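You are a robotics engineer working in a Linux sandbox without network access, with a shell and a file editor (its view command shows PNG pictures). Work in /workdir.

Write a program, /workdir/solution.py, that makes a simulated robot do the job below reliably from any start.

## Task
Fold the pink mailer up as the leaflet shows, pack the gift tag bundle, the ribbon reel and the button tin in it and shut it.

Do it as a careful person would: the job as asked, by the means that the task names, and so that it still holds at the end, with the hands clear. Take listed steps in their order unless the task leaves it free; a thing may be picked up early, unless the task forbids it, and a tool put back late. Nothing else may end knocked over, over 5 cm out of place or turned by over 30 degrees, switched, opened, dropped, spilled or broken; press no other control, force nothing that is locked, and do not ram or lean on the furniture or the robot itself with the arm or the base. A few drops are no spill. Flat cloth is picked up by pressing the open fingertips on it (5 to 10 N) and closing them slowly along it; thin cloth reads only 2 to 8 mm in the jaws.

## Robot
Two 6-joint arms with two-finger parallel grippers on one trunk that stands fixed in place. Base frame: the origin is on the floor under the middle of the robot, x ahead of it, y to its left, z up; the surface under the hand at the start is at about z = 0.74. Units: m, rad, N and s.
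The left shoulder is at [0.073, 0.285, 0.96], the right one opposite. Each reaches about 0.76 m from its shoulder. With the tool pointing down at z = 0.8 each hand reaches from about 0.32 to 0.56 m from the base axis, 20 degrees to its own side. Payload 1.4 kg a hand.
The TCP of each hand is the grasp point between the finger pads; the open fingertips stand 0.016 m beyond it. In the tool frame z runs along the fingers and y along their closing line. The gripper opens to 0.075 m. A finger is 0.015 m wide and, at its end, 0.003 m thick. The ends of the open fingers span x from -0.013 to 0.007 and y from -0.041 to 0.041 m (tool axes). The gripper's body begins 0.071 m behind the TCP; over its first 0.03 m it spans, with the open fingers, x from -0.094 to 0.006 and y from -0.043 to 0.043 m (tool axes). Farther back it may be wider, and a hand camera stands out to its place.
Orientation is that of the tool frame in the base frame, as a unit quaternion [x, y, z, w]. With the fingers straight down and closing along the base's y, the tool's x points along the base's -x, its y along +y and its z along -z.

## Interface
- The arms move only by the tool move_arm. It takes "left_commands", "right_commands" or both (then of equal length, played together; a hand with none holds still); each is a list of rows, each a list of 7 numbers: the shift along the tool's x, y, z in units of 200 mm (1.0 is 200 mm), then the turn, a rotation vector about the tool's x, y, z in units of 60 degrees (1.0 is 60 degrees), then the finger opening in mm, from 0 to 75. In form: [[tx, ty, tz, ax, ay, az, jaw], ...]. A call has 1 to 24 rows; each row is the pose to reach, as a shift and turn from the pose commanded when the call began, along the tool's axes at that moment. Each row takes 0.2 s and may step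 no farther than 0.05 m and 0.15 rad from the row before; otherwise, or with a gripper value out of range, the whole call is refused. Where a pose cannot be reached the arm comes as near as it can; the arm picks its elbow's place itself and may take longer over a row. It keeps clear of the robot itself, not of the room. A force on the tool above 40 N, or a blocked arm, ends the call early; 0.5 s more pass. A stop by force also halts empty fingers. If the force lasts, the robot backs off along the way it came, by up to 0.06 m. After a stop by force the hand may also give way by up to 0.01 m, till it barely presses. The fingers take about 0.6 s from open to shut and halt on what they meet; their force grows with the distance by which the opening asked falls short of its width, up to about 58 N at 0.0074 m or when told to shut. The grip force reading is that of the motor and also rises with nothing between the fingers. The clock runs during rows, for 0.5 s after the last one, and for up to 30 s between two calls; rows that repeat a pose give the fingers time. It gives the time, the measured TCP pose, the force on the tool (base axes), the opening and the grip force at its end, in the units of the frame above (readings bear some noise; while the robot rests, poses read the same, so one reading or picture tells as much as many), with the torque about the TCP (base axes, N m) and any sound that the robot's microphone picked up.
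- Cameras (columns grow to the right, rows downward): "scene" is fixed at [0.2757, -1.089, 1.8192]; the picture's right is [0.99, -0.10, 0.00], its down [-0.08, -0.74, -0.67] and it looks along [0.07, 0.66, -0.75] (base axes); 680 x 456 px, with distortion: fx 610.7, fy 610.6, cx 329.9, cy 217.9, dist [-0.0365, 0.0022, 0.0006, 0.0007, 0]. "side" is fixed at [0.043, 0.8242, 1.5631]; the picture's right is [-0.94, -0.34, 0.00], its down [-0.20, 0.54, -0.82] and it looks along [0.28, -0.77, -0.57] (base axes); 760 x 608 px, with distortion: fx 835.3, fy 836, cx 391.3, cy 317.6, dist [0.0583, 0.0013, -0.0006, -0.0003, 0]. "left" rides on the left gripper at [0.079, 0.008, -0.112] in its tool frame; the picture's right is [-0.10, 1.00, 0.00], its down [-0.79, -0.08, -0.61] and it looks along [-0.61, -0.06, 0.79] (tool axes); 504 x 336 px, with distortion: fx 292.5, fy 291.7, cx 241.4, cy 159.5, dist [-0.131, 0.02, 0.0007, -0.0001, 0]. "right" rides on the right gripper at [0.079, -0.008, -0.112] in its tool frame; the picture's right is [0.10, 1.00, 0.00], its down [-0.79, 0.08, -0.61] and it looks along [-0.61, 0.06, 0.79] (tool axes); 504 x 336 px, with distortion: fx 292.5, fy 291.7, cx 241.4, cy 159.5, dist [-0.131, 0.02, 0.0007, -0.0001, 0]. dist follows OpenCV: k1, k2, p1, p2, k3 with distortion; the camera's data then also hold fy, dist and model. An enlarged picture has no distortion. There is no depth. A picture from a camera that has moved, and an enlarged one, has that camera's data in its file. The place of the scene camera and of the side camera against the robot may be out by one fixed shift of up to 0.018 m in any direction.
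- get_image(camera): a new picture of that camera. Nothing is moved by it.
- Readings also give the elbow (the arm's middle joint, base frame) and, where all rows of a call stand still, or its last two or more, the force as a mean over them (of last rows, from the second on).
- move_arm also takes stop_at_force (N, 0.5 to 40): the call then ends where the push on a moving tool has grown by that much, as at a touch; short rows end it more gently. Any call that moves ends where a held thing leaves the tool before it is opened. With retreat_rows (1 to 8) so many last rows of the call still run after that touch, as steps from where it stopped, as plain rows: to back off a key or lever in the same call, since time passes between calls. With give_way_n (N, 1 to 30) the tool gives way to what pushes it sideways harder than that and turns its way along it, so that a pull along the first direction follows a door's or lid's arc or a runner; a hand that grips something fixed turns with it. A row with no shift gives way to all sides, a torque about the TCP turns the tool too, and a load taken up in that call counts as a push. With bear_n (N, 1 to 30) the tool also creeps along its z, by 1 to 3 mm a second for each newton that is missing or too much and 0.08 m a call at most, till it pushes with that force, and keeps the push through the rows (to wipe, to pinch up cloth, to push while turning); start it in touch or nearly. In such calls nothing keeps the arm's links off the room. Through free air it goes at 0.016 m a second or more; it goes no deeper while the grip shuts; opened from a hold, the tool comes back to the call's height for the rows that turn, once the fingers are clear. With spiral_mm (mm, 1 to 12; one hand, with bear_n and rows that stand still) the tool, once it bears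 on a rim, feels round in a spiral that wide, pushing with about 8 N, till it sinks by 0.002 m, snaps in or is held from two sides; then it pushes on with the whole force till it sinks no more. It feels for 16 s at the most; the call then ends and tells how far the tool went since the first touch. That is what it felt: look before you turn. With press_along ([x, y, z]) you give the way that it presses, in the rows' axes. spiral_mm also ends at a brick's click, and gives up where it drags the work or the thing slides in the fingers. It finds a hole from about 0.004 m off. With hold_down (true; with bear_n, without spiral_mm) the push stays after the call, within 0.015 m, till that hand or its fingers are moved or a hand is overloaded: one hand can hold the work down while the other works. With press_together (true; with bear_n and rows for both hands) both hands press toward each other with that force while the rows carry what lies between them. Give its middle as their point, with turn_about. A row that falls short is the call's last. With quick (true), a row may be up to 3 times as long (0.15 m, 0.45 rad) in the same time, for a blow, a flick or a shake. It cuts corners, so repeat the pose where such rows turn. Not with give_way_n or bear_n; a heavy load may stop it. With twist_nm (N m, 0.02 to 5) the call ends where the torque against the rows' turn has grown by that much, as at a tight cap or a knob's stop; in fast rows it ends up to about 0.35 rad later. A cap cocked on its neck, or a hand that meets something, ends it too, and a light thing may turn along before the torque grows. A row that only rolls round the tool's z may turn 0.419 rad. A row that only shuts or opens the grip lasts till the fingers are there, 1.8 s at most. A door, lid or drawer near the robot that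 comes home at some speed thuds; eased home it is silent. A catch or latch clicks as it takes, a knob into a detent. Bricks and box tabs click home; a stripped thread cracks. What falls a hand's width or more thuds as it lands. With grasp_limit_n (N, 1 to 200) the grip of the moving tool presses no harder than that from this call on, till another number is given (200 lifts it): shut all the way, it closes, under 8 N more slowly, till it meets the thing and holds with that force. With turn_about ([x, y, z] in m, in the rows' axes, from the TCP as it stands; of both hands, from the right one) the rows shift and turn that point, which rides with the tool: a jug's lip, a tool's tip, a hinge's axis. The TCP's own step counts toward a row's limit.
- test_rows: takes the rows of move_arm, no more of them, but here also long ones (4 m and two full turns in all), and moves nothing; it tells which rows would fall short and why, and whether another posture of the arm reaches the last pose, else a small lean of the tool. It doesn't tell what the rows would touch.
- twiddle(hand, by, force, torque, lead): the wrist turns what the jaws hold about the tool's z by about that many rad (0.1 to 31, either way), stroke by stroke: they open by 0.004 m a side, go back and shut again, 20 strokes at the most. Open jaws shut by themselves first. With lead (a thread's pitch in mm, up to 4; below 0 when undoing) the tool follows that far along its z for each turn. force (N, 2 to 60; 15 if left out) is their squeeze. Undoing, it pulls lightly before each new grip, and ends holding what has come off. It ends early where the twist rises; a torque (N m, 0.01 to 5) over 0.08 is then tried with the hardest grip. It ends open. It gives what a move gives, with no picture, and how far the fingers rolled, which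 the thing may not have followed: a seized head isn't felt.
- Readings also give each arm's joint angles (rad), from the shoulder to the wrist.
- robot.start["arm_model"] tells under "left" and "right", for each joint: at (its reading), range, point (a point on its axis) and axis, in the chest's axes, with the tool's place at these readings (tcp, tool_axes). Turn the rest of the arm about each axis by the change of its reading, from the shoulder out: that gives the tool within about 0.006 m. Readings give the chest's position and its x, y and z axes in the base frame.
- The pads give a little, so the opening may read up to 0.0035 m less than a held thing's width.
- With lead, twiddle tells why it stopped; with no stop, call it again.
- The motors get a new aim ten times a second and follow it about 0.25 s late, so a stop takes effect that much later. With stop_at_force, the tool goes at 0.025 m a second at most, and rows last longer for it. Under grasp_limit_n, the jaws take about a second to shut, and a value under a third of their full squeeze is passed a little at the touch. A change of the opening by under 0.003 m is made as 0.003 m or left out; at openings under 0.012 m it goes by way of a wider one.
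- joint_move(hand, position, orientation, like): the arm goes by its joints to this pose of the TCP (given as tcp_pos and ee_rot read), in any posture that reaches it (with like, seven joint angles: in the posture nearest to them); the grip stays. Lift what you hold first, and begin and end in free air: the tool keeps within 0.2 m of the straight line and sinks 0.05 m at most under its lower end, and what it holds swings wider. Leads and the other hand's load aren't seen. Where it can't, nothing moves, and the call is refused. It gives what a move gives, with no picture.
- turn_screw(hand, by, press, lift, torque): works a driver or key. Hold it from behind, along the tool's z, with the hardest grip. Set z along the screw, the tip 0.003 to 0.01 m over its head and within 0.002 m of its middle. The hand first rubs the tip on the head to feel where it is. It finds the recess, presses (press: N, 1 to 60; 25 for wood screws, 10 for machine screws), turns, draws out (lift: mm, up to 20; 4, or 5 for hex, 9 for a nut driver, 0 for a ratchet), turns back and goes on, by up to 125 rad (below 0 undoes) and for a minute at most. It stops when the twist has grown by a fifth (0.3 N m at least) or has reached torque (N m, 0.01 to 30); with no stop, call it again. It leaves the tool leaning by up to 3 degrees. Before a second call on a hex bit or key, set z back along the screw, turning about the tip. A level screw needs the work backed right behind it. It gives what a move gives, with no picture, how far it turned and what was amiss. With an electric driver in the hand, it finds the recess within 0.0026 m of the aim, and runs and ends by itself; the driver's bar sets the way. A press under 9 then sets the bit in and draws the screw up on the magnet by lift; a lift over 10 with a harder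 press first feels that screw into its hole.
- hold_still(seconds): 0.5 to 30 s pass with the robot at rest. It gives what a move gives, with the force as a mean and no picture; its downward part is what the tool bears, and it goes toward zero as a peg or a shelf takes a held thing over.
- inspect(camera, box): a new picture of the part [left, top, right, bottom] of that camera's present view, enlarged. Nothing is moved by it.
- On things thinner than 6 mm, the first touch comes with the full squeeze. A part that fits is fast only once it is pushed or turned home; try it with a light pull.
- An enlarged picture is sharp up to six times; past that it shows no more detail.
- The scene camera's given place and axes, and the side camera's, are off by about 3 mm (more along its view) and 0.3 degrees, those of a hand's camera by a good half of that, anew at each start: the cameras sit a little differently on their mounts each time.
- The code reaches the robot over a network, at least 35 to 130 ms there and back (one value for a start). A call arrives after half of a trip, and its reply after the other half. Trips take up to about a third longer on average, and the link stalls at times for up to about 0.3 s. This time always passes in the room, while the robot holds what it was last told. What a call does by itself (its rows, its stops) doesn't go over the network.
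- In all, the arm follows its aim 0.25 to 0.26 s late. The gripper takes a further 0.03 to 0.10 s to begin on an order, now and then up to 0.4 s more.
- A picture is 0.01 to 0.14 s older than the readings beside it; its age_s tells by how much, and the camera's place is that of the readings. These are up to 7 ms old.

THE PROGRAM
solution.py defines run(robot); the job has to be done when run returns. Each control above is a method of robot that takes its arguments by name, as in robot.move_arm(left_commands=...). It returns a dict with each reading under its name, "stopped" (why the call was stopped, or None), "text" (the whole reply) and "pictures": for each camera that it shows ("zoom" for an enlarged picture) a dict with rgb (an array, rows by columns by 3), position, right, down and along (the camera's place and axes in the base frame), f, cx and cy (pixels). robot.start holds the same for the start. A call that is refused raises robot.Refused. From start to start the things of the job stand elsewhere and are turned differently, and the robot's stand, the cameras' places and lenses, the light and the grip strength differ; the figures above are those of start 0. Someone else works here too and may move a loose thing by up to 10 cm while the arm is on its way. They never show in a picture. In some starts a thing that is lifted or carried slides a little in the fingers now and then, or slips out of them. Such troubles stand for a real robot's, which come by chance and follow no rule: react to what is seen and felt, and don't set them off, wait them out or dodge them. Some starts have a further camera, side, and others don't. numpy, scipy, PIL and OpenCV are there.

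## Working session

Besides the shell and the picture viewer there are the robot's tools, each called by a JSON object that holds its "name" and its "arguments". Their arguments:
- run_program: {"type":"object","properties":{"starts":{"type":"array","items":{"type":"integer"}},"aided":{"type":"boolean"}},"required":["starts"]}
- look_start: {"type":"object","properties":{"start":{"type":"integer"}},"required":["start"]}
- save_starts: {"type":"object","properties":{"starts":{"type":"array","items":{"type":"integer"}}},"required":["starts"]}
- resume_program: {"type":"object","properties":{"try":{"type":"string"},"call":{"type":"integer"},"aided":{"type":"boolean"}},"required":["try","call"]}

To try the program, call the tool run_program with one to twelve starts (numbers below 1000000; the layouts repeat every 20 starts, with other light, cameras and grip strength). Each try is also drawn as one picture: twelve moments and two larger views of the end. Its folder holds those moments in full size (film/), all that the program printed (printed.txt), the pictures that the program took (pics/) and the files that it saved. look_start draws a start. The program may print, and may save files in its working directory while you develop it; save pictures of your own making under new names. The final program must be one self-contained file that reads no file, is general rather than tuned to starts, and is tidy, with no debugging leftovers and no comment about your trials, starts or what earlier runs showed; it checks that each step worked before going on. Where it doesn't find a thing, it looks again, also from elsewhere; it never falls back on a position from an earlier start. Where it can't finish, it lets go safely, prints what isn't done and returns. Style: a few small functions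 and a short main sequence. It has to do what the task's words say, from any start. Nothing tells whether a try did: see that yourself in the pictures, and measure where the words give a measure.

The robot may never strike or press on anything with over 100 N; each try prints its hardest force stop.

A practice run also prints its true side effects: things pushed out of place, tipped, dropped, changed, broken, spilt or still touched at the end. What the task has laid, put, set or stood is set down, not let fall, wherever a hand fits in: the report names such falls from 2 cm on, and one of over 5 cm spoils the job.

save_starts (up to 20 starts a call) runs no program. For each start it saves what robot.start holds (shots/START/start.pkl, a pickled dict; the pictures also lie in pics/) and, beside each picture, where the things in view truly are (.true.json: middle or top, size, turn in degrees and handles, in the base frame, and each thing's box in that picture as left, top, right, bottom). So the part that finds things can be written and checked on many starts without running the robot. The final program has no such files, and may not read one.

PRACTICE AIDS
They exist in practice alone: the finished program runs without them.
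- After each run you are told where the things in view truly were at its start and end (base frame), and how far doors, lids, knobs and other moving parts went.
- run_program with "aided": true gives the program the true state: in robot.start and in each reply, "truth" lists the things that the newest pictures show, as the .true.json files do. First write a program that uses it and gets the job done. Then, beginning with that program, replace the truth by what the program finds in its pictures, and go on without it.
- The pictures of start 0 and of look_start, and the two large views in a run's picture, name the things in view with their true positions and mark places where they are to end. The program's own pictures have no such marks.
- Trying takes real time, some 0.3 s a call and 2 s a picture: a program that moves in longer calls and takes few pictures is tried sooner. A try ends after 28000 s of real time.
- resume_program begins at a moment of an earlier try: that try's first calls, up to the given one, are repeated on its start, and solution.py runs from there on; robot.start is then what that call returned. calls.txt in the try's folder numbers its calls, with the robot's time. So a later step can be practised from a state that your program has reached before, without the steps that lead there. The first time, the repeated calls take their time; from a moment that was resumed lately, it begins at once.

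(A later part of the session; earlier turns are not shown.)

```bash
cd /workdir/dev; cat vis.py items.py cal.py
```

```text
TABLE = 0.74
HIDDEN = -0.125


def within(outline, p):
    """Which of the points p lie inside a polygon."""
    a = np.array(outline) / 1000
    b = np.roll(a, -1, 0)
    y = p[:, 1:2]
    x = a[:, 0] + (y - a[:, 1]) * (b[:, 0] - a[:, 0]) / (b[:, 1] - a[:, 1] + 1e-12)
    return (((a[:, 1] > y) != (b[:, 1] > y)) & (p[:, :1] < x)).sum(1) % 2 == 1


def rim(outline, step=0.004):
    """Points along a polygon and their outward normals."""
    corners = np.array(outline) / 1000
    P, N = [], []
    for a, b in zip(corners, np.roll(corners, -1, 0)):
        n = int(np.linalg.norm(b - a) / step)
        P += [a + (b - a) * (i + 0.5) / n for i in range(n)]
        N += [unit([(b - a)[1], (a - b)[0]])] * n if n else []
    P, N = np.array(P), np.array(N)
    N[within(outline, P + 1e-4 * N)] *= -1
    return np.c_[P, 0 * P[:, 0]], np.c_[N, 0 * N[:, 0]]


def make_rims():
    """Per panel: rim points, their normals, and which of them lie on a crease."""
    rims = {}
    for name, panel in PANELS.items():
        P, N = rim(panel[3])
        crease = np.any([within(other[3], P + 0.0005 * N) for other in PANELS.values()], 0)
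        rims[name] = P, N, crease
    return rims


RIMS = make_rims()


def hangs_on(name, hinge):
    return name is not None and (name == hinge or hangs_on(PANELS[name][0], hinge))


def first_hit(eye, P, F):
    """How far along the rays from eye to P (1 at P) the nearest panel lies."""
    best = np.full(len(P), np.inf)
    for name, T in F.items():
        e, p = app(inv(T), eye), app(inv(T), P)
        t = (e[2] - CARD / 2) / (e[2] - p[:, 2] + 1e-12)
        hit = (t > 0) & within(PANELS[name][3], e + t[:, None] * (p - e))
        best[hit] = np.minimum(best[hit], t[hit])
    return best


def edges_seen(eye, B, angles):
    """The card's edges that show from eye: panel, place, normal, and whether more card lies behind them."""
    F = {name: B @ T for name, T in frames(angles).items()}
    parts = []
    for name, T in F.items():
        P, N, crease = RIMS[name]
        e = app(inv(T), eye)
        P = P + Z * CARD * (e[2] > 0)
        square = np.abs(e[2] - P[:, 2]) > 0.12 * np.linalg.norm(e - P, axis=1)
        parts.append((np.full(len(P), name, object), app(T, P), N @ T[:3, :3].T, np.cross(Z, N) @ T[:3, :3].T, crease, square))
    names, P, N, along, crease, square = (np.concatenate(x) for x in zip(*parts))
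    far = np.linalg.norm(P - eye, axis=1)
    across = np.cross(along, P - eye)
    shown = (first_hit(eye, P - 0.002 * N, F) - 1) * far > -0.004
    N = across * (np.sign((across * N).sum(1)) / np.linalg.norm(across, axis=1))[:, None]
    beyond = first_hit(eye, P + 0.004 * N, F)
    backed = np.isfinite(beyond)
    keep = square & shown & ~(backed & (crease | ((beyond - 1) * far < 0.008)))
    return names[keep], P[keep], N[keep], backed[keep]


def redness(rgb):
    f = cv2.GaussianBlur(rgb.astype(np.float32), (0, 0), 0.7)
    return f[..., 0] - f[..., 1]


def pink(rgb):
    """Where a picture shows the mailer's colour."""
    r, g, b = np.moveaxis(cv2.GaussianBlur(rgb.astype(np.float32), (0, 0), 1.0), -1, 0)
    return (r - g > 0.12 * r + 4) & (r - g < 0.5 * r) & (b - g > -0.3 * (r - g)) & (b < r)


def carried(cam, T):
    """The camera after the rigid motion T."""
    return {**cam, 'position': app(T, cam['position']), **{k: T[:3, :3] @ cam[k] for k in ('right', 'down', 'along')}}


def ahead(cam, P):
    V = P - cam['position']
    return V @ cam['along'] > 0.6 * np.linalg.norm(V, axis=-1)


def sample(image, u):
    u = u.astype(np.float32)
    return cv2.remap(image, u[..., 0], u[..., 1], cv2.INTER_LINEAR, borderValue=np.nan)


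def match_edges(cam, B, angles, reach):
    """Looks across each expected edge for the real one. Per edge point: its panel, its place,
    the direction across it, the shift found (m), whether one was found, and the size of a pixel there."""
    names, P, N, backed = edges_seen(cam['position'], B, angles)
    H, W = cam['red'].shape
    keep = ahead(cam, P) & (np.abs(project(cam, P) - [W / 2, H / 2]) < [W / 2 - 3, H / 2 - 3]).all(1)
    keep &= sample(cam['hint'], project(cam, P - 0.003 * N)[None])[0] != HIDDEN
    if keep.sum() < 5:
        return None
    names, P, N, backed = names[keep], P[keep], N[keep], backed[keep]
    pixel = np.maximum((P - cam['position']) @ cam['along'] / cam['f'], 0.0004)
    s = np.arange(-reach - 0.004, reach + 0.004, 0.0003)
    profile = sample(cam['red'], project(cam, P[:, None] + N[:, None] * s[:, None]))
    k = int(np.clip(np.median(pixel) * 1.5 / 0.0003, 2, 8))
    inner, outer, s = profile[:, :-2 * k], profile[:, 2 * k:], s[k:-k]
    step = np.nan_to_num(np.where(backed[:, None], np.abs(inner - outer), inner - outer) / (np.maximum(inner, outer).clip(0) + 12))
    best = np.argmax(step * (1 - 0.5 * (s / (reach + 0.001)) ** 2).clip(0) * (np.nan_to_num(inner) > 0.3 * cam['level']), 1)
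    near = (np.abs(np.arange(len(s)) - best[:, None]) <= k) * np.nan_to_num(np.abs(inner - outer)) ** 3
    found = step[np.arange(len(P)), best] > np.where(backed, 0.12, 0.25)
    return names, P, N, near @ s / (near.sum(1) + 1e-9), found, pixel


def fit_mailer(cams, B, angles, loose, slack=(0.01, 0.1), reaches=(0.012, 0.008, 0.005, 0.003, 0.002)):
    """Fits the mailer's place and its loose hinges {name: doubt in degrees} to the pictures. Each camera may be off by
    its 'doubt'. Gives the place, the angles, the cameras' corrections and information, and the share of each panel's edge found."""
    hinges = list(loose)
    m = 3 + len(hinges)
    sigma = np.r_[slack[0], slack[0], slack[1], np.radians([loose[h] for h in hinges]),
                  np.concatenate([np.repeat(c['doubt'], 3) for c in cams])]
    x = np.zeros(len(sigma))

    def state():
        return (nudge(np.r_[x[:2], 0, 0, 0, x[2]], B[:3, 3]) @ B,
                {**angles, **{h: angles.get(h, 0) + np.degrees(d) for h, d in zip(hinges, x[3:])}},
                [nudge(x[m + 6 * i:m + 6 * i + 6], c['position']) for i, c in enumerate(cams)])
    for reach in reaches:
        place, now, shifts = state()
        F, rows = frames(now), []
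        for i, (cam, shift) in enumerate(zip(cams, shifts)):
            seen = match_edges(carried(cam, shift), place, now, reach)
            if seen is None:
                continue
            names, P, N, d, found, pixel = seen
            J = np.zeros((len(P), len(x)))
            J[:, :2], J[:, 2] = N[:, :2], np.cross(P - place[:3, 3], N)[:, 2]
            for j, h in enumerate(hinges):
                T, (_, at, out, _) = place @ F[h], PANELS[h]
                moved = np.isin(names, [n for n in PANELS if hangs_on(n, h)])
                J[:, 3 + j] = moved * (np.cross(P - app(T, np.r_[at, 1.5] / 1000), N) @ T[:3, :3] @ np.cross([*out, 0], Z))
            J[:, m + 6 * i:m + 6 * i + 6] = -np.c_[N, np.cross(P - app(shift, cam['position']), N)]
            rows.append((names, J, d + J @ x, found, pixel))
        if not rows:
            return B, angles, shifts, np.diag(sigma ** -2), {}
        names, J, d, found, pixel = (np.concatenate(r) for r in zip(*rows))
        scale = np.maximum(reach / 4, 0.0003 + 0.5 * pixel)
        for _ in range(6):
            w = found / (1 + ((d - J @ x) / scale) ** 2) ** 2 / (2 * scale) ** 2
            info = J.T @ (J * w[:, None]) + np.diag(sigma ** -2)
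            x = np.linalg.solve(info, J.T @ (w * d))
    good = found & (np.abs(d - J @ x) < 2 * scale)
    return (*state(), info, {n: (good[names == n].sum(), (names == n).sum()) for n in set(names)})


def table_map(cam, image, xs, ys, z):
    """The picture laid out on a level plane: rows run along x, columns along y; NaN where it isn't seen."""
    P = np.stack([*np.meshgrid(xs, ys, indexing='ij'), np.full((len(xs), len(ys)), z)], -1)
    return sample(image.astype(np.float32), np.where(ahead(cam, P)[..., None], project(cam, P), -9))


def find_mailer(cams, angles, near=None):
    """The mailer's rough place, by its colour and outline."""
    cell, n = 0.004, 80
    centre, span, turns = ((0.42, 0, TABLE), (0.3, 0.4), np.arange(-180, 180, 4)) if near is None else (
        near[:3, 3], (0.13, 0.13), heading(near) + np.arange(-40, 41, 2))
    xs, ys = (c + np.arange(-s - n * cell, s + n * cell, cell) for c, s in zip(centre, span))
    maps = [np.nan_to_num(table_map(cam, cam['hint'], xs, ys, TABLE)) for cam in cams]
    corners = [app(T, np.c_[PANELS[name][3], [1.5] * len(PANELS[name][3])] / 1000) for name, T in frames(angles).items()]
    best = (-np.inf,)
    for turn in turns:
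        score = 0
        for cam, hints in zip(cams, maps):
            eye, shape = cam['position'] - centre, np.zeros((2 * n + 1, 2 * n + 1), np.float32)
            for P in corners:
                P = P @ rot(Z, turn).T
                shadow = eye + (P - eye) * eye[2] / (eye[2] - P[:, 2:]).clip(0.02)
                cv2.fillPoly(shape, [np.int32((shadow[:, 1::-1] / cell + n) * 16)], 1, shift=4)
            score = score + cv2.matchTemplate(hints, 1.6 * shape - 0.6 * cv2.dilate(shape, np.ones((9, 9))), cv2.TM_CCORR)
        _, value, _, (j, i) = cv2.minMaxLoc(score)
        best = max(best, (value, xs[i + n], ys[j + n], turn))
    return pose([best[1], best[2], TABLE], rot(Z, best[3]))


def prepared(cam, shift, doubt):
    """A picture with its camera at its corrected place, and what the searches need of it."""
    cam = carried({**cam, **{k: np.array(cam[k], float) for k in ('position', 'right', 'down', 'along')}}, shift)
    red, mask = redness(cam['rgb']), pink(cam['rgb'])
    hint = np.where(mask, 1, np.where(cv2.blur(cam['rgb'], (3, 3)).max(2) < 55, HIDDEN, -0.6)).astype(np.float32)
    return {**cam, 'red': red, 'hint': hint, 'level': np.median(red[mask]) if mask.any() else 40, 'doubt': doubt}


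def tally(share, hinge='base'):
    """How many edge points were found on the panels that hang on a hinge, and how many were looked for."""
    return np.sum([(0, 1)] + [counts for name, counts in share.items() if hangs_on(name, hinge)], 0)


def disc(r):
    return [r * np.array([np.cos(a), np.sin(a)]) for a in np.arange(32) * np.pi / 16]


# Per thing: its width in the jaws, and its parts from the foot up: outline (mm), colour, and from which depth to which (0 is the top, 8 the foot).
TALL = 0.016
GREY = (140, 142, 145)
TAGS = 'gift tag bundle'
LABEL, BAND = mirrored([(-33, 11), (-24, 18.5), (33, 18.5)]), mirrored([(-8, 18.5), (21, 18.5)])
THINGS = {
    TAGS: (37, [(LABEL, (65, 85, 60), 8, 1), (BAND, (100, 72, 40), 8, 1), (LABEL, (135, 172, 135), 0, 0), (BAND, (210, 168, 105), 0, 0)]),
    'ribbon reel': (50, [(disc(25), (130, 125, 115), 8, 8), (disc(22.5), (100, 35, 40), 7, 1), (disc(25), (215, 212, 200), 1, 0), (disc(21), (228, 198, 198), 0, 0)]),
    'button tin': (48, [(disc(24), (40, 70, 110), 8, 1), (disc(24), (70, 118, 178), 0, 0), (disc(17), (205, 200, 185), 0, 0)])}


def contrasts(rgb):
    r, g, b = np.moveaxis(np.log(rgb.astype(np.float32) + 25), -1, 0)
    return np.dstack([(r + g + b) / 3, 2 * (r - g), r + g - 2 * b])


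def likeness(name, turn, ray, cell):
    """How a thing looks, laid out on the plane of its top, from a camera that sees its foot at the end of this ray; and where to compare."""
    n = int(0.055 / cell)
    image, mask = np.full((6 * n + 3, 6 * n + 3, 3), GREY, np.uint8), np.zeros((6 * n + 3, 6 * n + 3), np.float32)
    for outline, colour, depth in [(o, c, d) for d in range(8, -1, -1) for o, c, low, high in THINGS[name][1] if low >= d >= high]:
        p = np.array(outline) / 1000 @ rot(Z, turn)[:2, :2].T
        p = p + (p + ray[:2]) * depth / 8 * TALL / ray[2]
        p = np.int32((p * 3 / cell + 3 * n + 1)[:, ::-1] * 16)
        cv2.fillPoly(image, [p], colour, shift=4)
        cv2.fillPoly(mask, [p], 1, shift=4)
        cv2.polylines(mask, [p], True, 1, int(0.05 / cell), shift=4)
    image, mask = (cv2.resize(i, None, fx=1 / 3, fy=1 / 3, interpolation=cv2.INTER_AREA) for i in (image, mask))
    return contrasts(cv2.GaussianBlur(image, (0, 0), 0.6)), mask / mask.sum()


def agreement(view, look, weight):
    """The weighted correlation of a look with each part of a view."""
    def sums(image, kernel):
        return cv2.matchTemplate(np.ascontiguousarray(image), kernel, cv2.TM_CCORR)
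    look = look - np.tensordot(weight, look, 2)
    spread = sums((view ** 2).sum(2), weight) - sum(sums(view[..., k], weight) ** 2 for k in range(3))
    return sums(view, look * weight[..., None]) / np.sqrt((spread + 0.002) * ((look ** 2).sum(2) * weight).sum())


def match_thing(cam, name, centre, span, cell, turns, count=1):
    """The spots round centre that look most like a thing: agreement, x, y and turn."""
    xs, ys = (c + np.arange(-s - 0.055, s + 0.055, cell) for c, s in zip(centre, span))
    view = table_map(cam, cam['rgb'], xs, ys, TABLE + TALL)
    view = np.where(np.isnan(view[..., :1]), np.array(GREY) * 0.7, view)
    view = contrasts(cv2.morphologyEx(view, cv2.MORPH_CLOSE, np.ones((3, 3))) if cell < 0.002 else view)
    turns, n = turns if name == TAGS else [0], int(0.055 / cell)
    scores = np.array([agreement(view, *likeness(name, turn, centre - cam['position'], cell)) for turn in turns])
    spots = []
    for _ in range(count):
        k, i, j = np.unravel_index(scores.argmax(), scores.shape)
        spots.append((scores[k, i, j], xs[i + n], ys[j + n], turns[k]))
        scores[:, max(0, i - n // 2):i + n // 2, max(0, j - n // 2):j + n // 2] = -1
    return spots


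def find_thing(cams, name, centre, span, least=0.56):
    """A thing's place as the best of the pictures shows it, or None."""
    found = []
    for cam in cams:
        for _, x, y, turn in match_thing(cam, name, np.array(centre), span, 0.003, range(0, 360, 15), 1 + 4 * (span[1] > 0.1)):
            found += match_thing(cam, name, np.array([x, y, TABLE]), (0.01, 0.01), 0.001, range(turn - 12, turn + 13, 3))
    value, x, y, turn = max(found)
    return pose([x, y, TABLE], rot(Z, turn)) if value > least else None


def covered(cam, B):
    """How many square mm of the tray's floor are covered by things, which are all less red than the card."""
    P = np.stack(np.meshgrid(np.arange(-44, 47, 2), np.arange(-78, 79, 2), 18), -1)[:, :, 0] / 1000
    r, g, _ = sample(cam['rgb'].astype(np.float32), project(cam, app(B, P))).T
    tint = 1 - g / (r + 1)
    return 4 * (tint < 0.65 * np.nanpercentile(tint, 75)).sum()


def lid_angle(cams, B, angles):
    """The widest opening at which all pictures show card where the lid would be."""
    P = np.array([(u, v, 0) for u in (170, 180, 190, 200) for v in range(-78, 79, 6)]) / 1000
    card = []
    for lid in range(91):
        Q = app(B @ frames({**angles, 'lid': lid})['lid'], P)
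        card.append(np.all([sample(cam['hint'], project(cam, Q)[None]) > 0.5 for cam in cams], 0).mean())
    return np.argmax(np.array(card) > 0.85 * max(card))


def find_leaflet(cams):
    """The x of the leaflet's foot: the nearest long, straight rise from the table's grey to white."""
    xs, ys = np.arange(0.45, 0.95, 0.002), np.arange(-0.45, 0.35, 0.005)
    found = []
    for cam in cams:
        white = table_map(cam, cam['rgb'].min(2), xs, ys, TABLE)
        rise = white[8:] / (white[:-8] + 1)
        long = np.flatnonzero(((rise > 1.15) & (white[:-8] > 70)).mean(1) > 0.25)
        found += [xs[long[0] + 7]] if len(long) else []
    if not found:
        raise Failed('the leaflet is not in sight')
    return np.median([x for x in found if x < min(found) + 0.02])


def easy(arm, p, yaw=0, lean=0):
    """The fingertip at p, leaning away from the shoulder by lean degrees, or more where the reach asks for it."""
    out = np.r_[(p - arm.points[0])[:2], 0]
    lean = np.clip((np.linalg.norm(out) + 0.5 * (p[2] - TABLE) - 0.44) / 0.0042, lean, 55)
    return pose(p, rot(np.cross(out, Z), lean) @ rot(Z, yaw) @ DOWN)


class Eyes:
    """The cameras, and what their pictures of the flat blank tell about the arms' true joint angles."""

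    FAR = (0.025, 0.016, 0.01, 0.006, 0.004, 0.002, 0.002)
    ROUGH = (0.012, 0.006)

    def __init__(self, rig):
        self.rig = rig
        self.fixed = {k: prepared(c, np.eye(4), None) for k, c in rig.robot.start['pictures'].items() if k not in SIDES}
        self.shift = {k: np.eye(4) for k in self.fixed}
        self.doubt = dict.fromkeys(self.fixed, self.ROUGH)
        self.views, self.places = [], []

    def hand(self, arm, doubt=(0.002, 0.008)):
        cam = self.rig.robot.get_image(camera=arm.side)['pictures'][arm.side]
        return prepared(cam, arm.true(arm.q) @ arm.mount @ inv(arm.read), doubt)

    def zooms(self, B, angles):
        """Enlarged pictures of the mailer from the fixed cameras."""
        P = np.concatenate([app(B @ T, RIMS[name][0]) for name, T in frames(angles).items()])
        cams = {}
        for name, cam in self.fixed.items():
            u = project(carried(cam, self.shift[name]), P)
            box = np.array([u.min(0) - 20, u.max(0) + 20]).clip(0, cam['red'].shape[::-1])
            if np.ptp(box, axis=0).min() > 50:
                cam = self.rig.robot.inspect(camera=name, box=[int(x) for x in box.ravel()])['pictures']['zoom']
                cams[name] = prepared(cam, self.shift[name], self.doubt[name])
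        return cams

    def around(self):
        whole = [prepared(self.rig.robot.get_image(camera=k)['pictures'][k], T, self.doubt[k]) for k, T in self.shift.items()]
        return whole + [self.hand(a) for a in self.rig.arms]

    def close(self, B, angles):
        return [*self.zooms(B, angles).values()] + [self.hand(a) for a in self.rig.arms]

    def measure(self, B, angles, before, loose):
        """The mailer's place and folds. The search starts from what is expected, then from folds partway
        back to those before, then from wherever the mailer has got to."""
        def attempt(B, s):
            guess = {h: a + s * (before[h] - a) * (h in unsure) for h, a in angles.items()}
            if all(gap(B, P)[0] > 0.003 or max(abs(guess[h] - g[h]) for h in g) > 5 for P, g in tried):
                tried.append((B, guess))
                place, now, _, _, share = fit_mailer(cams, B, guess, loose, reaches=self.FAR[1:])
                counts = np.array([tally(share, h) for h in ('base', *unsure)])
                surprise = max((abs(now[h] - angles[h]) / loose[h] for h in unsure), default=0)
                fits.append((np.dot(counts[0], [1.4, -0.4]) - 10 * surprise, min((counts[:, 0] + 5) / (counts[:, 1] + 5)), place, now))
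        cams, tried, fits, unsure = self.close(B, angles), [], [], [h for h in loose if loose[h] > 5]
        for moved in (False, True):
            for s in (0, 0.25, 0.5, 0.75, 1, -0.25):
                attempt(B, s)
            _, share, place, now = max(fits, key=lambda f: f[0])
            if share > 0.45 or moved:
                return place, now
            B = find_mailer(self.around(), now, B)
            cams, tried, fits = self.close(B, now), [], []
            attempt(place, 0)

    def against_blank(self, cam, B, keep_turn=False):
        """The correction of a camera that makes its picture show the flat blank at B, and how sure it is; or None."""
        found = find_mailer([cam], {}, B)
        for guess, tilt in ((B, 0), (pose(found[:3, 3], B[:3, :3]) if keep_turn else found, 0), (B, -4), (B, 4)):
            T = about(cam['position'], rot(cam['right'], tilt))
            _, _, (shift,), info, share = fit_mailer([carried(cam, T)], guess, {}, {}, (1e-6, 1e-6), self.FAR)
            good, every = tally(share)
            if good > 50 and good > 0.55 * every:
                turn = np.kron(np.eye(2), guess[:3, :3])
                return B @ inv(guess) @ shift @ T, turn.T @ np.linalg.inv(info)[3:, 3:] @ turn
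        return None

    def sight(self, arm):
        """Notes where the hand's camera truly is against the flat blank."""
        cam, B = self.hand(arm, (0.015, 0.06)), self.places[-1]
        seen = self.against_blank(cam, B)
        if seen:
            shift, doubt = inv(B) @ seen[0], seen[1] + np.diag(np.repeat([0.0007, 0.003], 3) ** 2)
            self.views.append((arm, arm.q, len(self.places) - 1, shift @ arm.true(arm.q) @ arm.mount,
                               app(shift, cam['position']), np.linalg.inv(np.linalg.cholesky(doubt))))

    def calibrate(self):
        """Finds the joints' offsets, the cameras' seats and the blank's places that best explain all sights; gives each sight's misfit."""
        arms, start = self.rig.arms, list(self.places)
        sigma = np.r_[np.tile(np.r_[0.01, 0.012, 0.012, 0.05, 0.04, 0.03, 0.012, 0.012, 0.008, [0.0016] * 3, [0.003] * 3], 2),
                      np.tile([0.03, 0.03, 0.1], len(start))]

        def misfit(x):
            x = x * sigma
            for arm, part in zip(arms, x[:30].reshape(2, 15)):
                arm.offset, arm.seat, arm.mount = part[:6], part[6:9], nudge(part[9:], np.array([0.079, 0, -0.112]))
            self.places = [nudge(np.r_[d[:2], 0, 0, 0, d[2]], B[:3, 3]) @ B for d, B in zip(x[30:].reshape(-1, 3), start)]
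            out = [x / sigma]
            for arm, q, k, T, pivot, weight in self.views:
                D = inv(self.places[k]) @ arm.true(q) @ arm.mount @ inv(T)
                out.append(weight @ np.r_[app(D, pivot) - pivot, logm(D)])
            return np.concatenate(out)
        rest = misfit(least_squares(misfit, np.zeros(len(sigma)), loss='soft_l1', f_scale=2).x)
        for arm in arms:
            arm.goal = arm.tip()
        return np.sqrt((rest[len(sigma):].reshape(-1, 6) ** 2).mean(1))

    def survey(self, B, views):
        """Looks at the flat blank from several sides with both hands, sets all cameras right by it and gives its place."""
        self.places.append(B)
        for p, yaw, lean, inward in views:
            centre = np.r_[max(B[0, 3], 0.36), B[1:3, 3]]
            poses = {a: easy(a, centre + np.multiply(p, [1, a.sign, 1]) / 1000, yaw * a.sign, lean) for a in self.rig.arms}
            self.rig.move({a: about(T[:3, 3], rot(X, -inward * a.sign)) @ T for a, T in poses.items()}, free=True)
            old = len(self.views)
            for a in self.rig.arms:
                self.sight(a)
            if self.calibrate()[old:].max(initial=0) > 5:
                self.places.append(self.places[-1])
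                self.views[old:] = [(*v[:2], len(self.places) - 1, *v[3:]) for v in self.views[old:]]
                if self.calibrate()[old:].max() > 5:
                    del self.views[old:], self.places[-1]
                    self.calibrate()
            B = self.places[-1]
        return B

    def align(self, B, names):
        """Sets these fixed cameras right by the flat blank at B; gives those that don't show enough of it."""
        self.doubt.update(dict.fromkeys(names, self.ROUGH))
        for name, cam in self.zooms(B, {}).items():
            seen = name in names and self.against_blank(cam, B, keep_turn=True)
            if seen:
                self.shift[name], self.doubt[name] = seen[0] @ self.shift[name], (0.001, 0.001)
        return [name for name in names if self.doubt[name] == self.ROUGH]
```

```bash
cd /workdir/dev; sed -n 1,330p job.py
```

```text
TRUNK = 0.169


def turned(arm, yaw=0, ahead=0, inward=0):
    """Fingers down, the wide side turned by yaw from ahead to the other arm, then pointing ahead and to the other arm."""
    return rot(-Y, ahead) @ rot(X, -arm.sign * inward) @ rot(Z, -arm.sign * yaw) @ DOWN


def polar(r, deg):
    return r * np.array([np.cos(np.radians(deg)), np.sin(np.radians(deg))])


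def lifted(T, z):
    return pose(z * Z) @ T


class Bench:
    """The mailer's place and folds, and the basic moves on it. Places are in mm in the mailer's frame, v toward the arm's own side."""

    def __init__(self, robot):
        self.rig = Rig(robot)
        self.eyes = Eyes(self.rig)
        self.left, self.right = self.rig.arms
        self.angles, self.seen = dict.fromkeys(PANELS, 0.0), dict.fromkeys(PANELS, 0.0)
        self.free = [name for name in PANELS if not name.startswith(('base', 'top'))]
        self.holder = None

    def at(self, arm, p, yaw=0, ahead=0, inward=0, finger=0):
        """The tool pose that has the fingertips' middle, or a point so many mm along the jaws from it, at p."""
        mirror = np.array([1, arm.sign, 1]) / 1000
        return self.B @ pose(mirror * p, turned(arm, yaw, ahead, inward)) @ pose(-mirror * Y * finger)

    def spot(self, arm, panel, p, **angles):
        """Where a place on the flat blank comes to lie, and the way its panel faces."""
        mirror = np.array([1, arm.sign, 1]) / 1000
        T = frames({**self.angles, **angles})[panel]
        return app(T, mirror * p) / mirror, self.B[:3, :3] @ T[:3, 2]

    def grip(self, arm, panel, p, way, face, **angles):
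        """The tool pose with the fingers along a panel's two faces, their tips at its flat place p and pointing this way."""
        z = np.r_[polar(1, way) * [1, arm.sign], 0]
        y = -face * arm.sign * Z
        return self.B @ frames({**self.angles, **angles})[panel] @ pose(np.array([p[0], p[1] * arm.sign, 1.5]) / 1000, np.c_[np.cross(y, z), y, z])

    def on_front(self, arm, **angles):
        return self.grip(arm, 'front', (-76, 42), -38, -1, **angles)

    def wrench(self, T, force, p):
        """The load at the fingertips of the pose T when the tool pushes with force (mailer's axes) through the point p."""
        F = self.B[:3, :3] @ force
        return np.r_[F, np.cross(app(self.B, np.divide(p, 1000)) - T[:3, 3], F)]

    def other(self, arm):
        return self.left if arm is self.right else self.right

    def stand_by(self, *arms, off=205):
        """Takes free hands beside the mailer, where their cameras see it."""
        poses = {a: self.at(a, (-20, off, 125), 65, 5, 28) for a in arms}
        self.rig.move({a: pose(X * (np.clip(T[0, 3], 0.3, 0.47) - T[0, 3])) @ T for a, T in poses.items()}, jaw={a: 60 for a in arms}, free=True)

    def step_aside(self, *arms):
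        self.rig.move({a: pose([0.29, 0.3 * a.sign, 0.95], DOWN) for a in arms}, jaw={a: 70 for a in arms}, free=True, wait=1)

    def hover(self, y, yaw=0):
        """Takes both hands high over the table, so far to their sides, and turns their cameras toward the middle by yaw."""
        self.rig.move({a: easy(a, np.array([0.33, y * a.sign, 0.97]), -yaw * a.sign) for a in self.rig.arms}, free=True, wait=1)

    def look(self, **loose):
        """Measures the mailer's place and folds; loose tells by how many degrees a hinge may have moved."""
        self.follow()
        self.B, self.angles = self.eyes.measure(self.B, self.angles, self.seen, {**dict.fromkeys(self.free, 2), **loose})
        self.seen = dict(self.angles)
        if self.holder:
            self.held = inv(self.B) @ self.holder.tip()

    def back_off(self, arm):
        """Takes all load off a hand, opens it a little and lifts it, away from the trunk."""
        with suppress(Halted):
            self.rig.move({arm: arm.tip()})
        with suppress(Halted):
            self.rig.jaws(arm, max(arm.width + 8, 20), grasp_limit_n=200)
        for z in (0.02, 0.06):
            with suppress(Halted):
                self.rig.move({arm: pose([0.03 * (arm.goal[0, 3] < 0.26), 0, z * (arm.goal[2, 3] + z < 0.97)]) @ arm.goal}, step=0.04)

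    def recover(self):
        """After a move that was cut short, both hands back off and stand by."""
        self.holder = None
        for arm in self.rig.arms:
            self.back_off(arm)
        self.stand_by(*self.rig.arms)
        for arm in self.rig.arms:
            self.rig.anchor(arm)

    def until(self, done, act, trouble, aim={}, tries=3):
        """Acts until the result is there. After a move that was cut short, it looks how far the folds got toward their aim."""
        for left in range(tries, -1, -1):
            try:
                if done():
                    return
                if left:
                    act()
            except Halted:
                self.recover()
                self.angles.update(aim)
                self.look(**dict.fromkeys(aim, 20))
        raise Failed(trouble)

    def follow(self):
        """Notes how the mailer has moved with the hand that holds it."""
        if self.holder:
            T = self.holder.tip()
            R = rot(Z, heading(T @ inv(self.held)))
            self.B = pose(np.r_[(T[:3, 3] - R @ self.held[:3, 3])[:2], TABLE], R)

    def pinch(self, arm, grip, hinges):
        """Takes a panel by its faces. grip gives the pose that holds it, the pose to shut from, the way out and the opening."""
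        for _ in range(3):
            T, around, out, width = grip()
            self.rig.move({arm: [pose(out * d) @ around for d in (0.085, 0.045)]}, jaw={arm: width}, free=True)
            self.rig.move({arm: around}, step=0.012)
            self.rig.move({arm: T}, jaw={arm: 0}, step=0.003, wait=3, grasp_limit_n=200)
            if 1 < arm.width < 5:
                return
            self.release(arm, out)
            self.stand_by(arm)
            self.look(**hinges)
        raise Failed('the fingers do not get hold of the card')

    def release(self, arm, out):
        self.rig.move({arm: arm.goal}, jaw={arm: 22}, wait=1)
        self.rig.move({arm: [pose(out * d) @ arm.goal for d in (0.04, 0.08)]}, step=0.02)

    def slide(self, arm, B):
        """Slides the mailer over the table by a pinched wall."""
        self.rig.move({arm: [T @ inv(self.B) @ arm.goal for T in divide(self.B, [B], 0.02, 0.1)]})
        self.B = B

    def hold(self, arm, forward=0, turn=0, aside=0):
        """Has this hand hold the mailer by its front wall, turned so before the robot, and the other stand by."""
        if self.holder is not arm or arm.width < 1:
            if heading(self.B) * arm.sign < -25:
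                self.hold(self.other(arm))
            self.let_go()
            self.look(front=8, back=8)
            self.pinch(arm, lambda: (self.on_front(arm), self.on_front(arm), Z, 26), {'front': 15})
            self.angles['front'] = 90
            self.rig.move({arm: self.on_front(arm)})
        elif abs(heading(self.B) - turn) < 8:
            return
        self.slide(arm, pose([self.station + forward, aside, TABLE], rot(Z, turn)))
        self.rig.move({arm: arm.goal}, push={arm: -3 * Z})
        self.holder, self.held = arm, inv(self.B) @ arm.goal
        self.stand_by(self.other(arm))
        self.look(back=8)

    def let_go(self):
        if self.holder:
            self.follow()
            arm, self.holder = self.holder, None
            self.release(arm, unit(Z - arm.goal[:3, 2]))
            self.stand_by(arm)

    def stroke(self, arm, path, forces=None, **options):
        """Pushes along a path with these forces while the hand that holds the mailer bears the opposite load."""
        paths, pushes = {arm: list(path)}, {arm: [np.zeros(3)] * len(path) if forces is None else list(forces)}
        if self.holder:
            T = self.holder.goal
            paths[self.holder] = [T] * len(path)
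            pushes[self.holder] = [np.r_[-F - 3 * Z, -np.cross(P[:3, 3] - T[:3, 3], F) * Z] for P, F in zip(path, pushes[arm])]
        self.rig.move(paths, push=pushes, **options)


class Walls(Bench):
    """From the flat blank to upright front and back walls."""

    def drag(self, target):
        """Slides the flat blank over the table under two fingertips."""
        def spots(T, z):
            return {a: easy(a, app(T, [0.03, 0.125 * a.sign, z]), -65 * a.sign, 4) for a in rig.arms}

        def under_tips():
            left, right = (a.tip()[:3, 3] for a in rig.arms)
            v = unit((left - right) * [1, 1, 0])
            return pose(np.r_[(left + right)[:2] / 2, TABLE], np.c_[np.cross(v, Z), v, Z])
        rig = self.rig
        press = {a: -4 * Z for a in rig.arms}
        rig.move(spots(self.B, 0.05), jaw={a: 0 for a in rig.arms}, free=True)
        self.look()
        rig.move(spots(self.B, 0.03))
        rig.move(spots(self.B, 0.003), step=0.01)
        rig.move(spots(self.B, 0.003), push=press)
        aim, held = self.B, inv(under_tips()) @ self.B
        for _ in range(3):
            if max(np.divide(gap(self.B, target), (0.005, 0.04))) > 1:
                steps = divide(aim, [target @ inv(self.B) @ aim], 0.015, 0.1)
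                paths = {a: [spots(T, 0.003)[a] for T in steps] for a in rig.arms}
                rig.move(paths, push={a: press[a] + 1.5 * unit((paths[a][-1] - a.goal)[:3, 3] + 1e-6) for a in rig.arms})
                aim, self.B = steps[-1], under_tips() @ held
        rig.move({a: [lifted(a.tip(), z) for z in (0.005, 0.07)] for a in rig.arms}, jaw={a: 40 for a in rig.arms})
        self.stand_by(*rig.arms)
        self.look()

    def lay(self, turn, trunk=0):
        """Has the flat blank lie before the robot, turned so, short of the leaflet, and so that its side walls would rise clear of the trunk."""
        def leeway(turn):
            ahead = rot(Z, turn)[0, :2] / 1000
            return trunk - min(ahead @ (-31, v) for v in (-205, 205)), self.foot - max((panel[3] @ ahead).max() for panel in PANELS.values())

        def placed():
            (x, y), (near, far) = self.B[:2, 3], leeway(heading(self.B))
            return max(near, aim - 0.016) < x < min(far + 0.002, aim + 0.012) and abs(y) < 0.025 and abs(heading(self.B) - turn) < 5.5

        def drag():
            # The fingertips creep on the card, so they aim past the place.
            self.drag(pose([aim + 0.008, -0.12 * self.B[1, 3], TABLE], rot(Z, turn + 0.15 * (turn - heading(self.B)))))
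        near, far = leeway(turn)
        aim = min(max(far - np.interp(self.foot, (0.56, 0.6), (0.008, 0.016)), (near + far) / 2), self.station + 0.005)
        try:
            self.until(placed, drag, 'the blank does not slide into place', tries=4)
        except Failed:
            if np.hypot(self.B[0, 3] - aim, self.B[1, 3]) > 0.04:
                raise

    def flip_front(self):
        """Starts the first fold: one fingertip presses on the base, the other takes the front wall's edge and swings it up."""
        def place(z, tilt, width=72):
            return self.at(arm, (-39, v, z), 90, -tilt, 0, width / 2)

        def press(T):
            return self.wrench(T, -17 * Z, (-39, v * arm.sign, 0))
        rig, (arm, v) = self.rig, (self.left, -27) if self.askew else (self.right, 45)
        self.lay(self.askew - 3)
        if self.askew:
            self.step_aside(self.right)
        rig.move({arm: [place(80, -4), place(30, -4)]}, jaw={arm: 72}, free=True)
        self.look()
        rig.move({arm: [place(30, -4), place(16, -4)]})
        rig.settle([arm])
        rig.move({arm: place(2, -4)}, step=0.006)
        rig.move({arm: arm.goal}, push={arm: press(arm.goal)})
        rig.jaws(arm, 0, grasp_limit_n=9)
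        path = [place(2, tilt, 62) for tilt in (-2, *range(0, 31, 3))]
        rig.move({arm: path}, push={arm: [press(T) for T in path]}, wait=2, grasp_limit_n=13)
        rig.jaws(arm, arm.width + 8, 1)
        rig.move({arm: [arm.goal, arm.goal @ pose([0, 0, -0.03]), place(80, 15, 66)]}, step=0.02, grasp_limit_n=200)
        self.stand_by(arm)
        self.angles['front'] = max(self.angles['front'], 10)
        self.look(front=10)

    def raise_base(self, top=75):
        """Starts the back crease: with the back wall pinned, the base is swung up by the front wall's raised edge."""
        def place(u, z):
            v = 25 + 55 * cramped
            return self.at(arm, (u, v, z), 90, np.interp(app(self.B, [u / 1000, -v / 1000, 0])[0], (0.21, 0.23, 0.255), (-13, -5, 10)), 30 + 16 * cramped)

        def pin(z):
            return self.at(other, (90, 40 - self.askew / 5 - 35 * cramped, z), 90, np.interp(self.B[0, 3] + z / 2000, (0.42, 0.52), (0, 20)), 30)

        def behind(back, front=27):
            edge = np.array([51.3, 1.5]) + polar(102.6, 180 - back) + polar(53.4, 180 - back - front) + polar(4.5, 270 - back - front)
            return place(*(edge - polar(12, 180 - max(back + front, 73))))
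        rig, (other, arm), cramped = self.rig, self.rig.arms, self.foot < 0.575
        self.lay(self.askew - 3 - 20 * cramped, TRUNK)
        rig.move({other: [pin(100), pin(35)]}, jaw={other: 0}, free=True)
        rig.move({other: pin(5)}, step=0.006)
        rig.move({other: pin(5)}, push={other: -15 * Z})
        rig.move({arm: [place(-122, 80), place(-120, 25)]}, jaw={arm: 0}, free=True)
        rig.move({arm: place(-117, 7)}, step=0.008)
        rig.settle([arm])
        rig.move({arm: place(-100, 6)}, push={arm: (2.5 + cramped) * self.B[:3, 0]}, step=0.004)
        arc = [behind(a) for a in np.linspace(0, top, 11)]
        rig.move({arm: arc}, push={arm: [f * self.B[:3, 0] for f in np.linspace(2.5 + cramped, 3, 11)]}, step=0.01, wait=8)
        rig.move({arm: [pose(self.B[:3, 0] * -0.012) @ T for T in arc[:3:-1]] + [self.at(arm, (-75, 70, 150), 90, 5, 35)]}, step=0.02)
        rig.move({other: [pin(z) for z in (5, 20, 120)]}, step=0.02)
        self.angles.update(back=38, base=38)
        self.stand_by(other, arm)
        self.look(base=20, back=20, front=8)

    def bend(self, arm, pose_at, start, top, brace):
        """Turns a pinched wall from start to top and back to its new rest; the base bears on the table at brace."""
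        def load(a, rest):
            moment = 0.0075 * max(0, min(a - rest, 0.32 * a + 10))
            return self.wrench(pose_at(a), -moment / 0.103 * Z, brace) + self.wrench(pose_at(a), -1.5 * Z, np.multiply(brace, [-1, 1, 1]))
        up, down = np.linspace(start, top, 12)[1:], np.linspace(top, 90, 6)[1:]
        loads = [load(a, 20) for a in up]
        self.rig.move({arm: [pose_at(a) for a in up]}, push={arm: loads}, wait=10)
        with suppress(Halted):
            self.rig.move({arm: arm.goal}, push={arm: loads[-1] - np.r_[3 * Z, 0, 0, 0]})
        self.rig.robot.hold_still(seconds=15)
        self.rig.move({arm: [pose_at(a) for a in down]}, push={arm: [load(a, 90) for a in down]})

    def fold_front(self):
        """Takes the front wall while the base stands up, lays the base down and folds the wall well past upright."""
        def grip():
            rest = self.angles['front']
            front = max(rest, 78 - self.angles['base'])
            T, mid = self.on_front(arm, front=front), self.on_front(arm, front=(front + 3 * rest) / 4)
            return T, pose(mid[:3, 3], T[:3, :3]), unit(Z - 0.45 * self.B[:3, 0]), 26 + (front - rest) / 2
        arm = self.right
        self.pinch(arm, grip, {'base': 15, 'back': 15, 'front': 15})
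        base, start = self.angles['base'], self.B
        front, path = max(self.angles['front'], 78 - base), []
        for s in np.linspace(0, 1, 8)[1:]:
            self.B = blend(start, pose([min(self.station - 0.03, self.foot - 0.22), 0.01, TABLE], rot(Z, -22)), s ** 2)
            path.append(self.on_front(arm, front=front + s * (90 - front), base=(1 - s) * base))
        self.rig.move({arm: path}, step=0.02)
        self.angles.update({'base': 0, 'front': 90, 'back': 32, 'front earL': -26, 'front earR': -26})
        self.bend(arm, lambda a: self.on_front(arm, front=a), 90, 156, (51, -40, 0))
        self.slide(arm, pose([min(self.station - 0.015, self.foot - 0.18), -0.02, TABLE], rot(Z, 17)))
        self.holder, self.held = arm, inv(self.B) @ arm.goal
        self.stand_by(self.left)
        self.look(back=10, front=4, **{'front earL': 5, 'front earR': 5})

    def fold_back(self):
        """Folds the back wall well past upright by its left ear."""
        def pose_at(back, ear=None):
            ear = np.interp(back, (35, 90, 130, 158), (22, 3, -12, -36)) if ear is None else ear
            return self.grip(arm, 'back earL', (80, 112), -126, 1, **{'back': back, 'back earL': ear})

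        def grip():
            T, mid = pose_at(self.angles['back']), pose_at(self.angles['back'], 5)
            return T, pose(mid[:3, 3], T[:3, :3]), unit(-mid[:3, 2] + 0.15 * Z), 28
        arm = self.left
        self.pinch(arm, grip, {'back': 15, 'back earL': 15})
        self.let_go()
        self.bend(arm, pose_at, self.angles['back'], 158, (-51, 90, 0))
        self.release(arm, -arm.goal[:3, 2])
```

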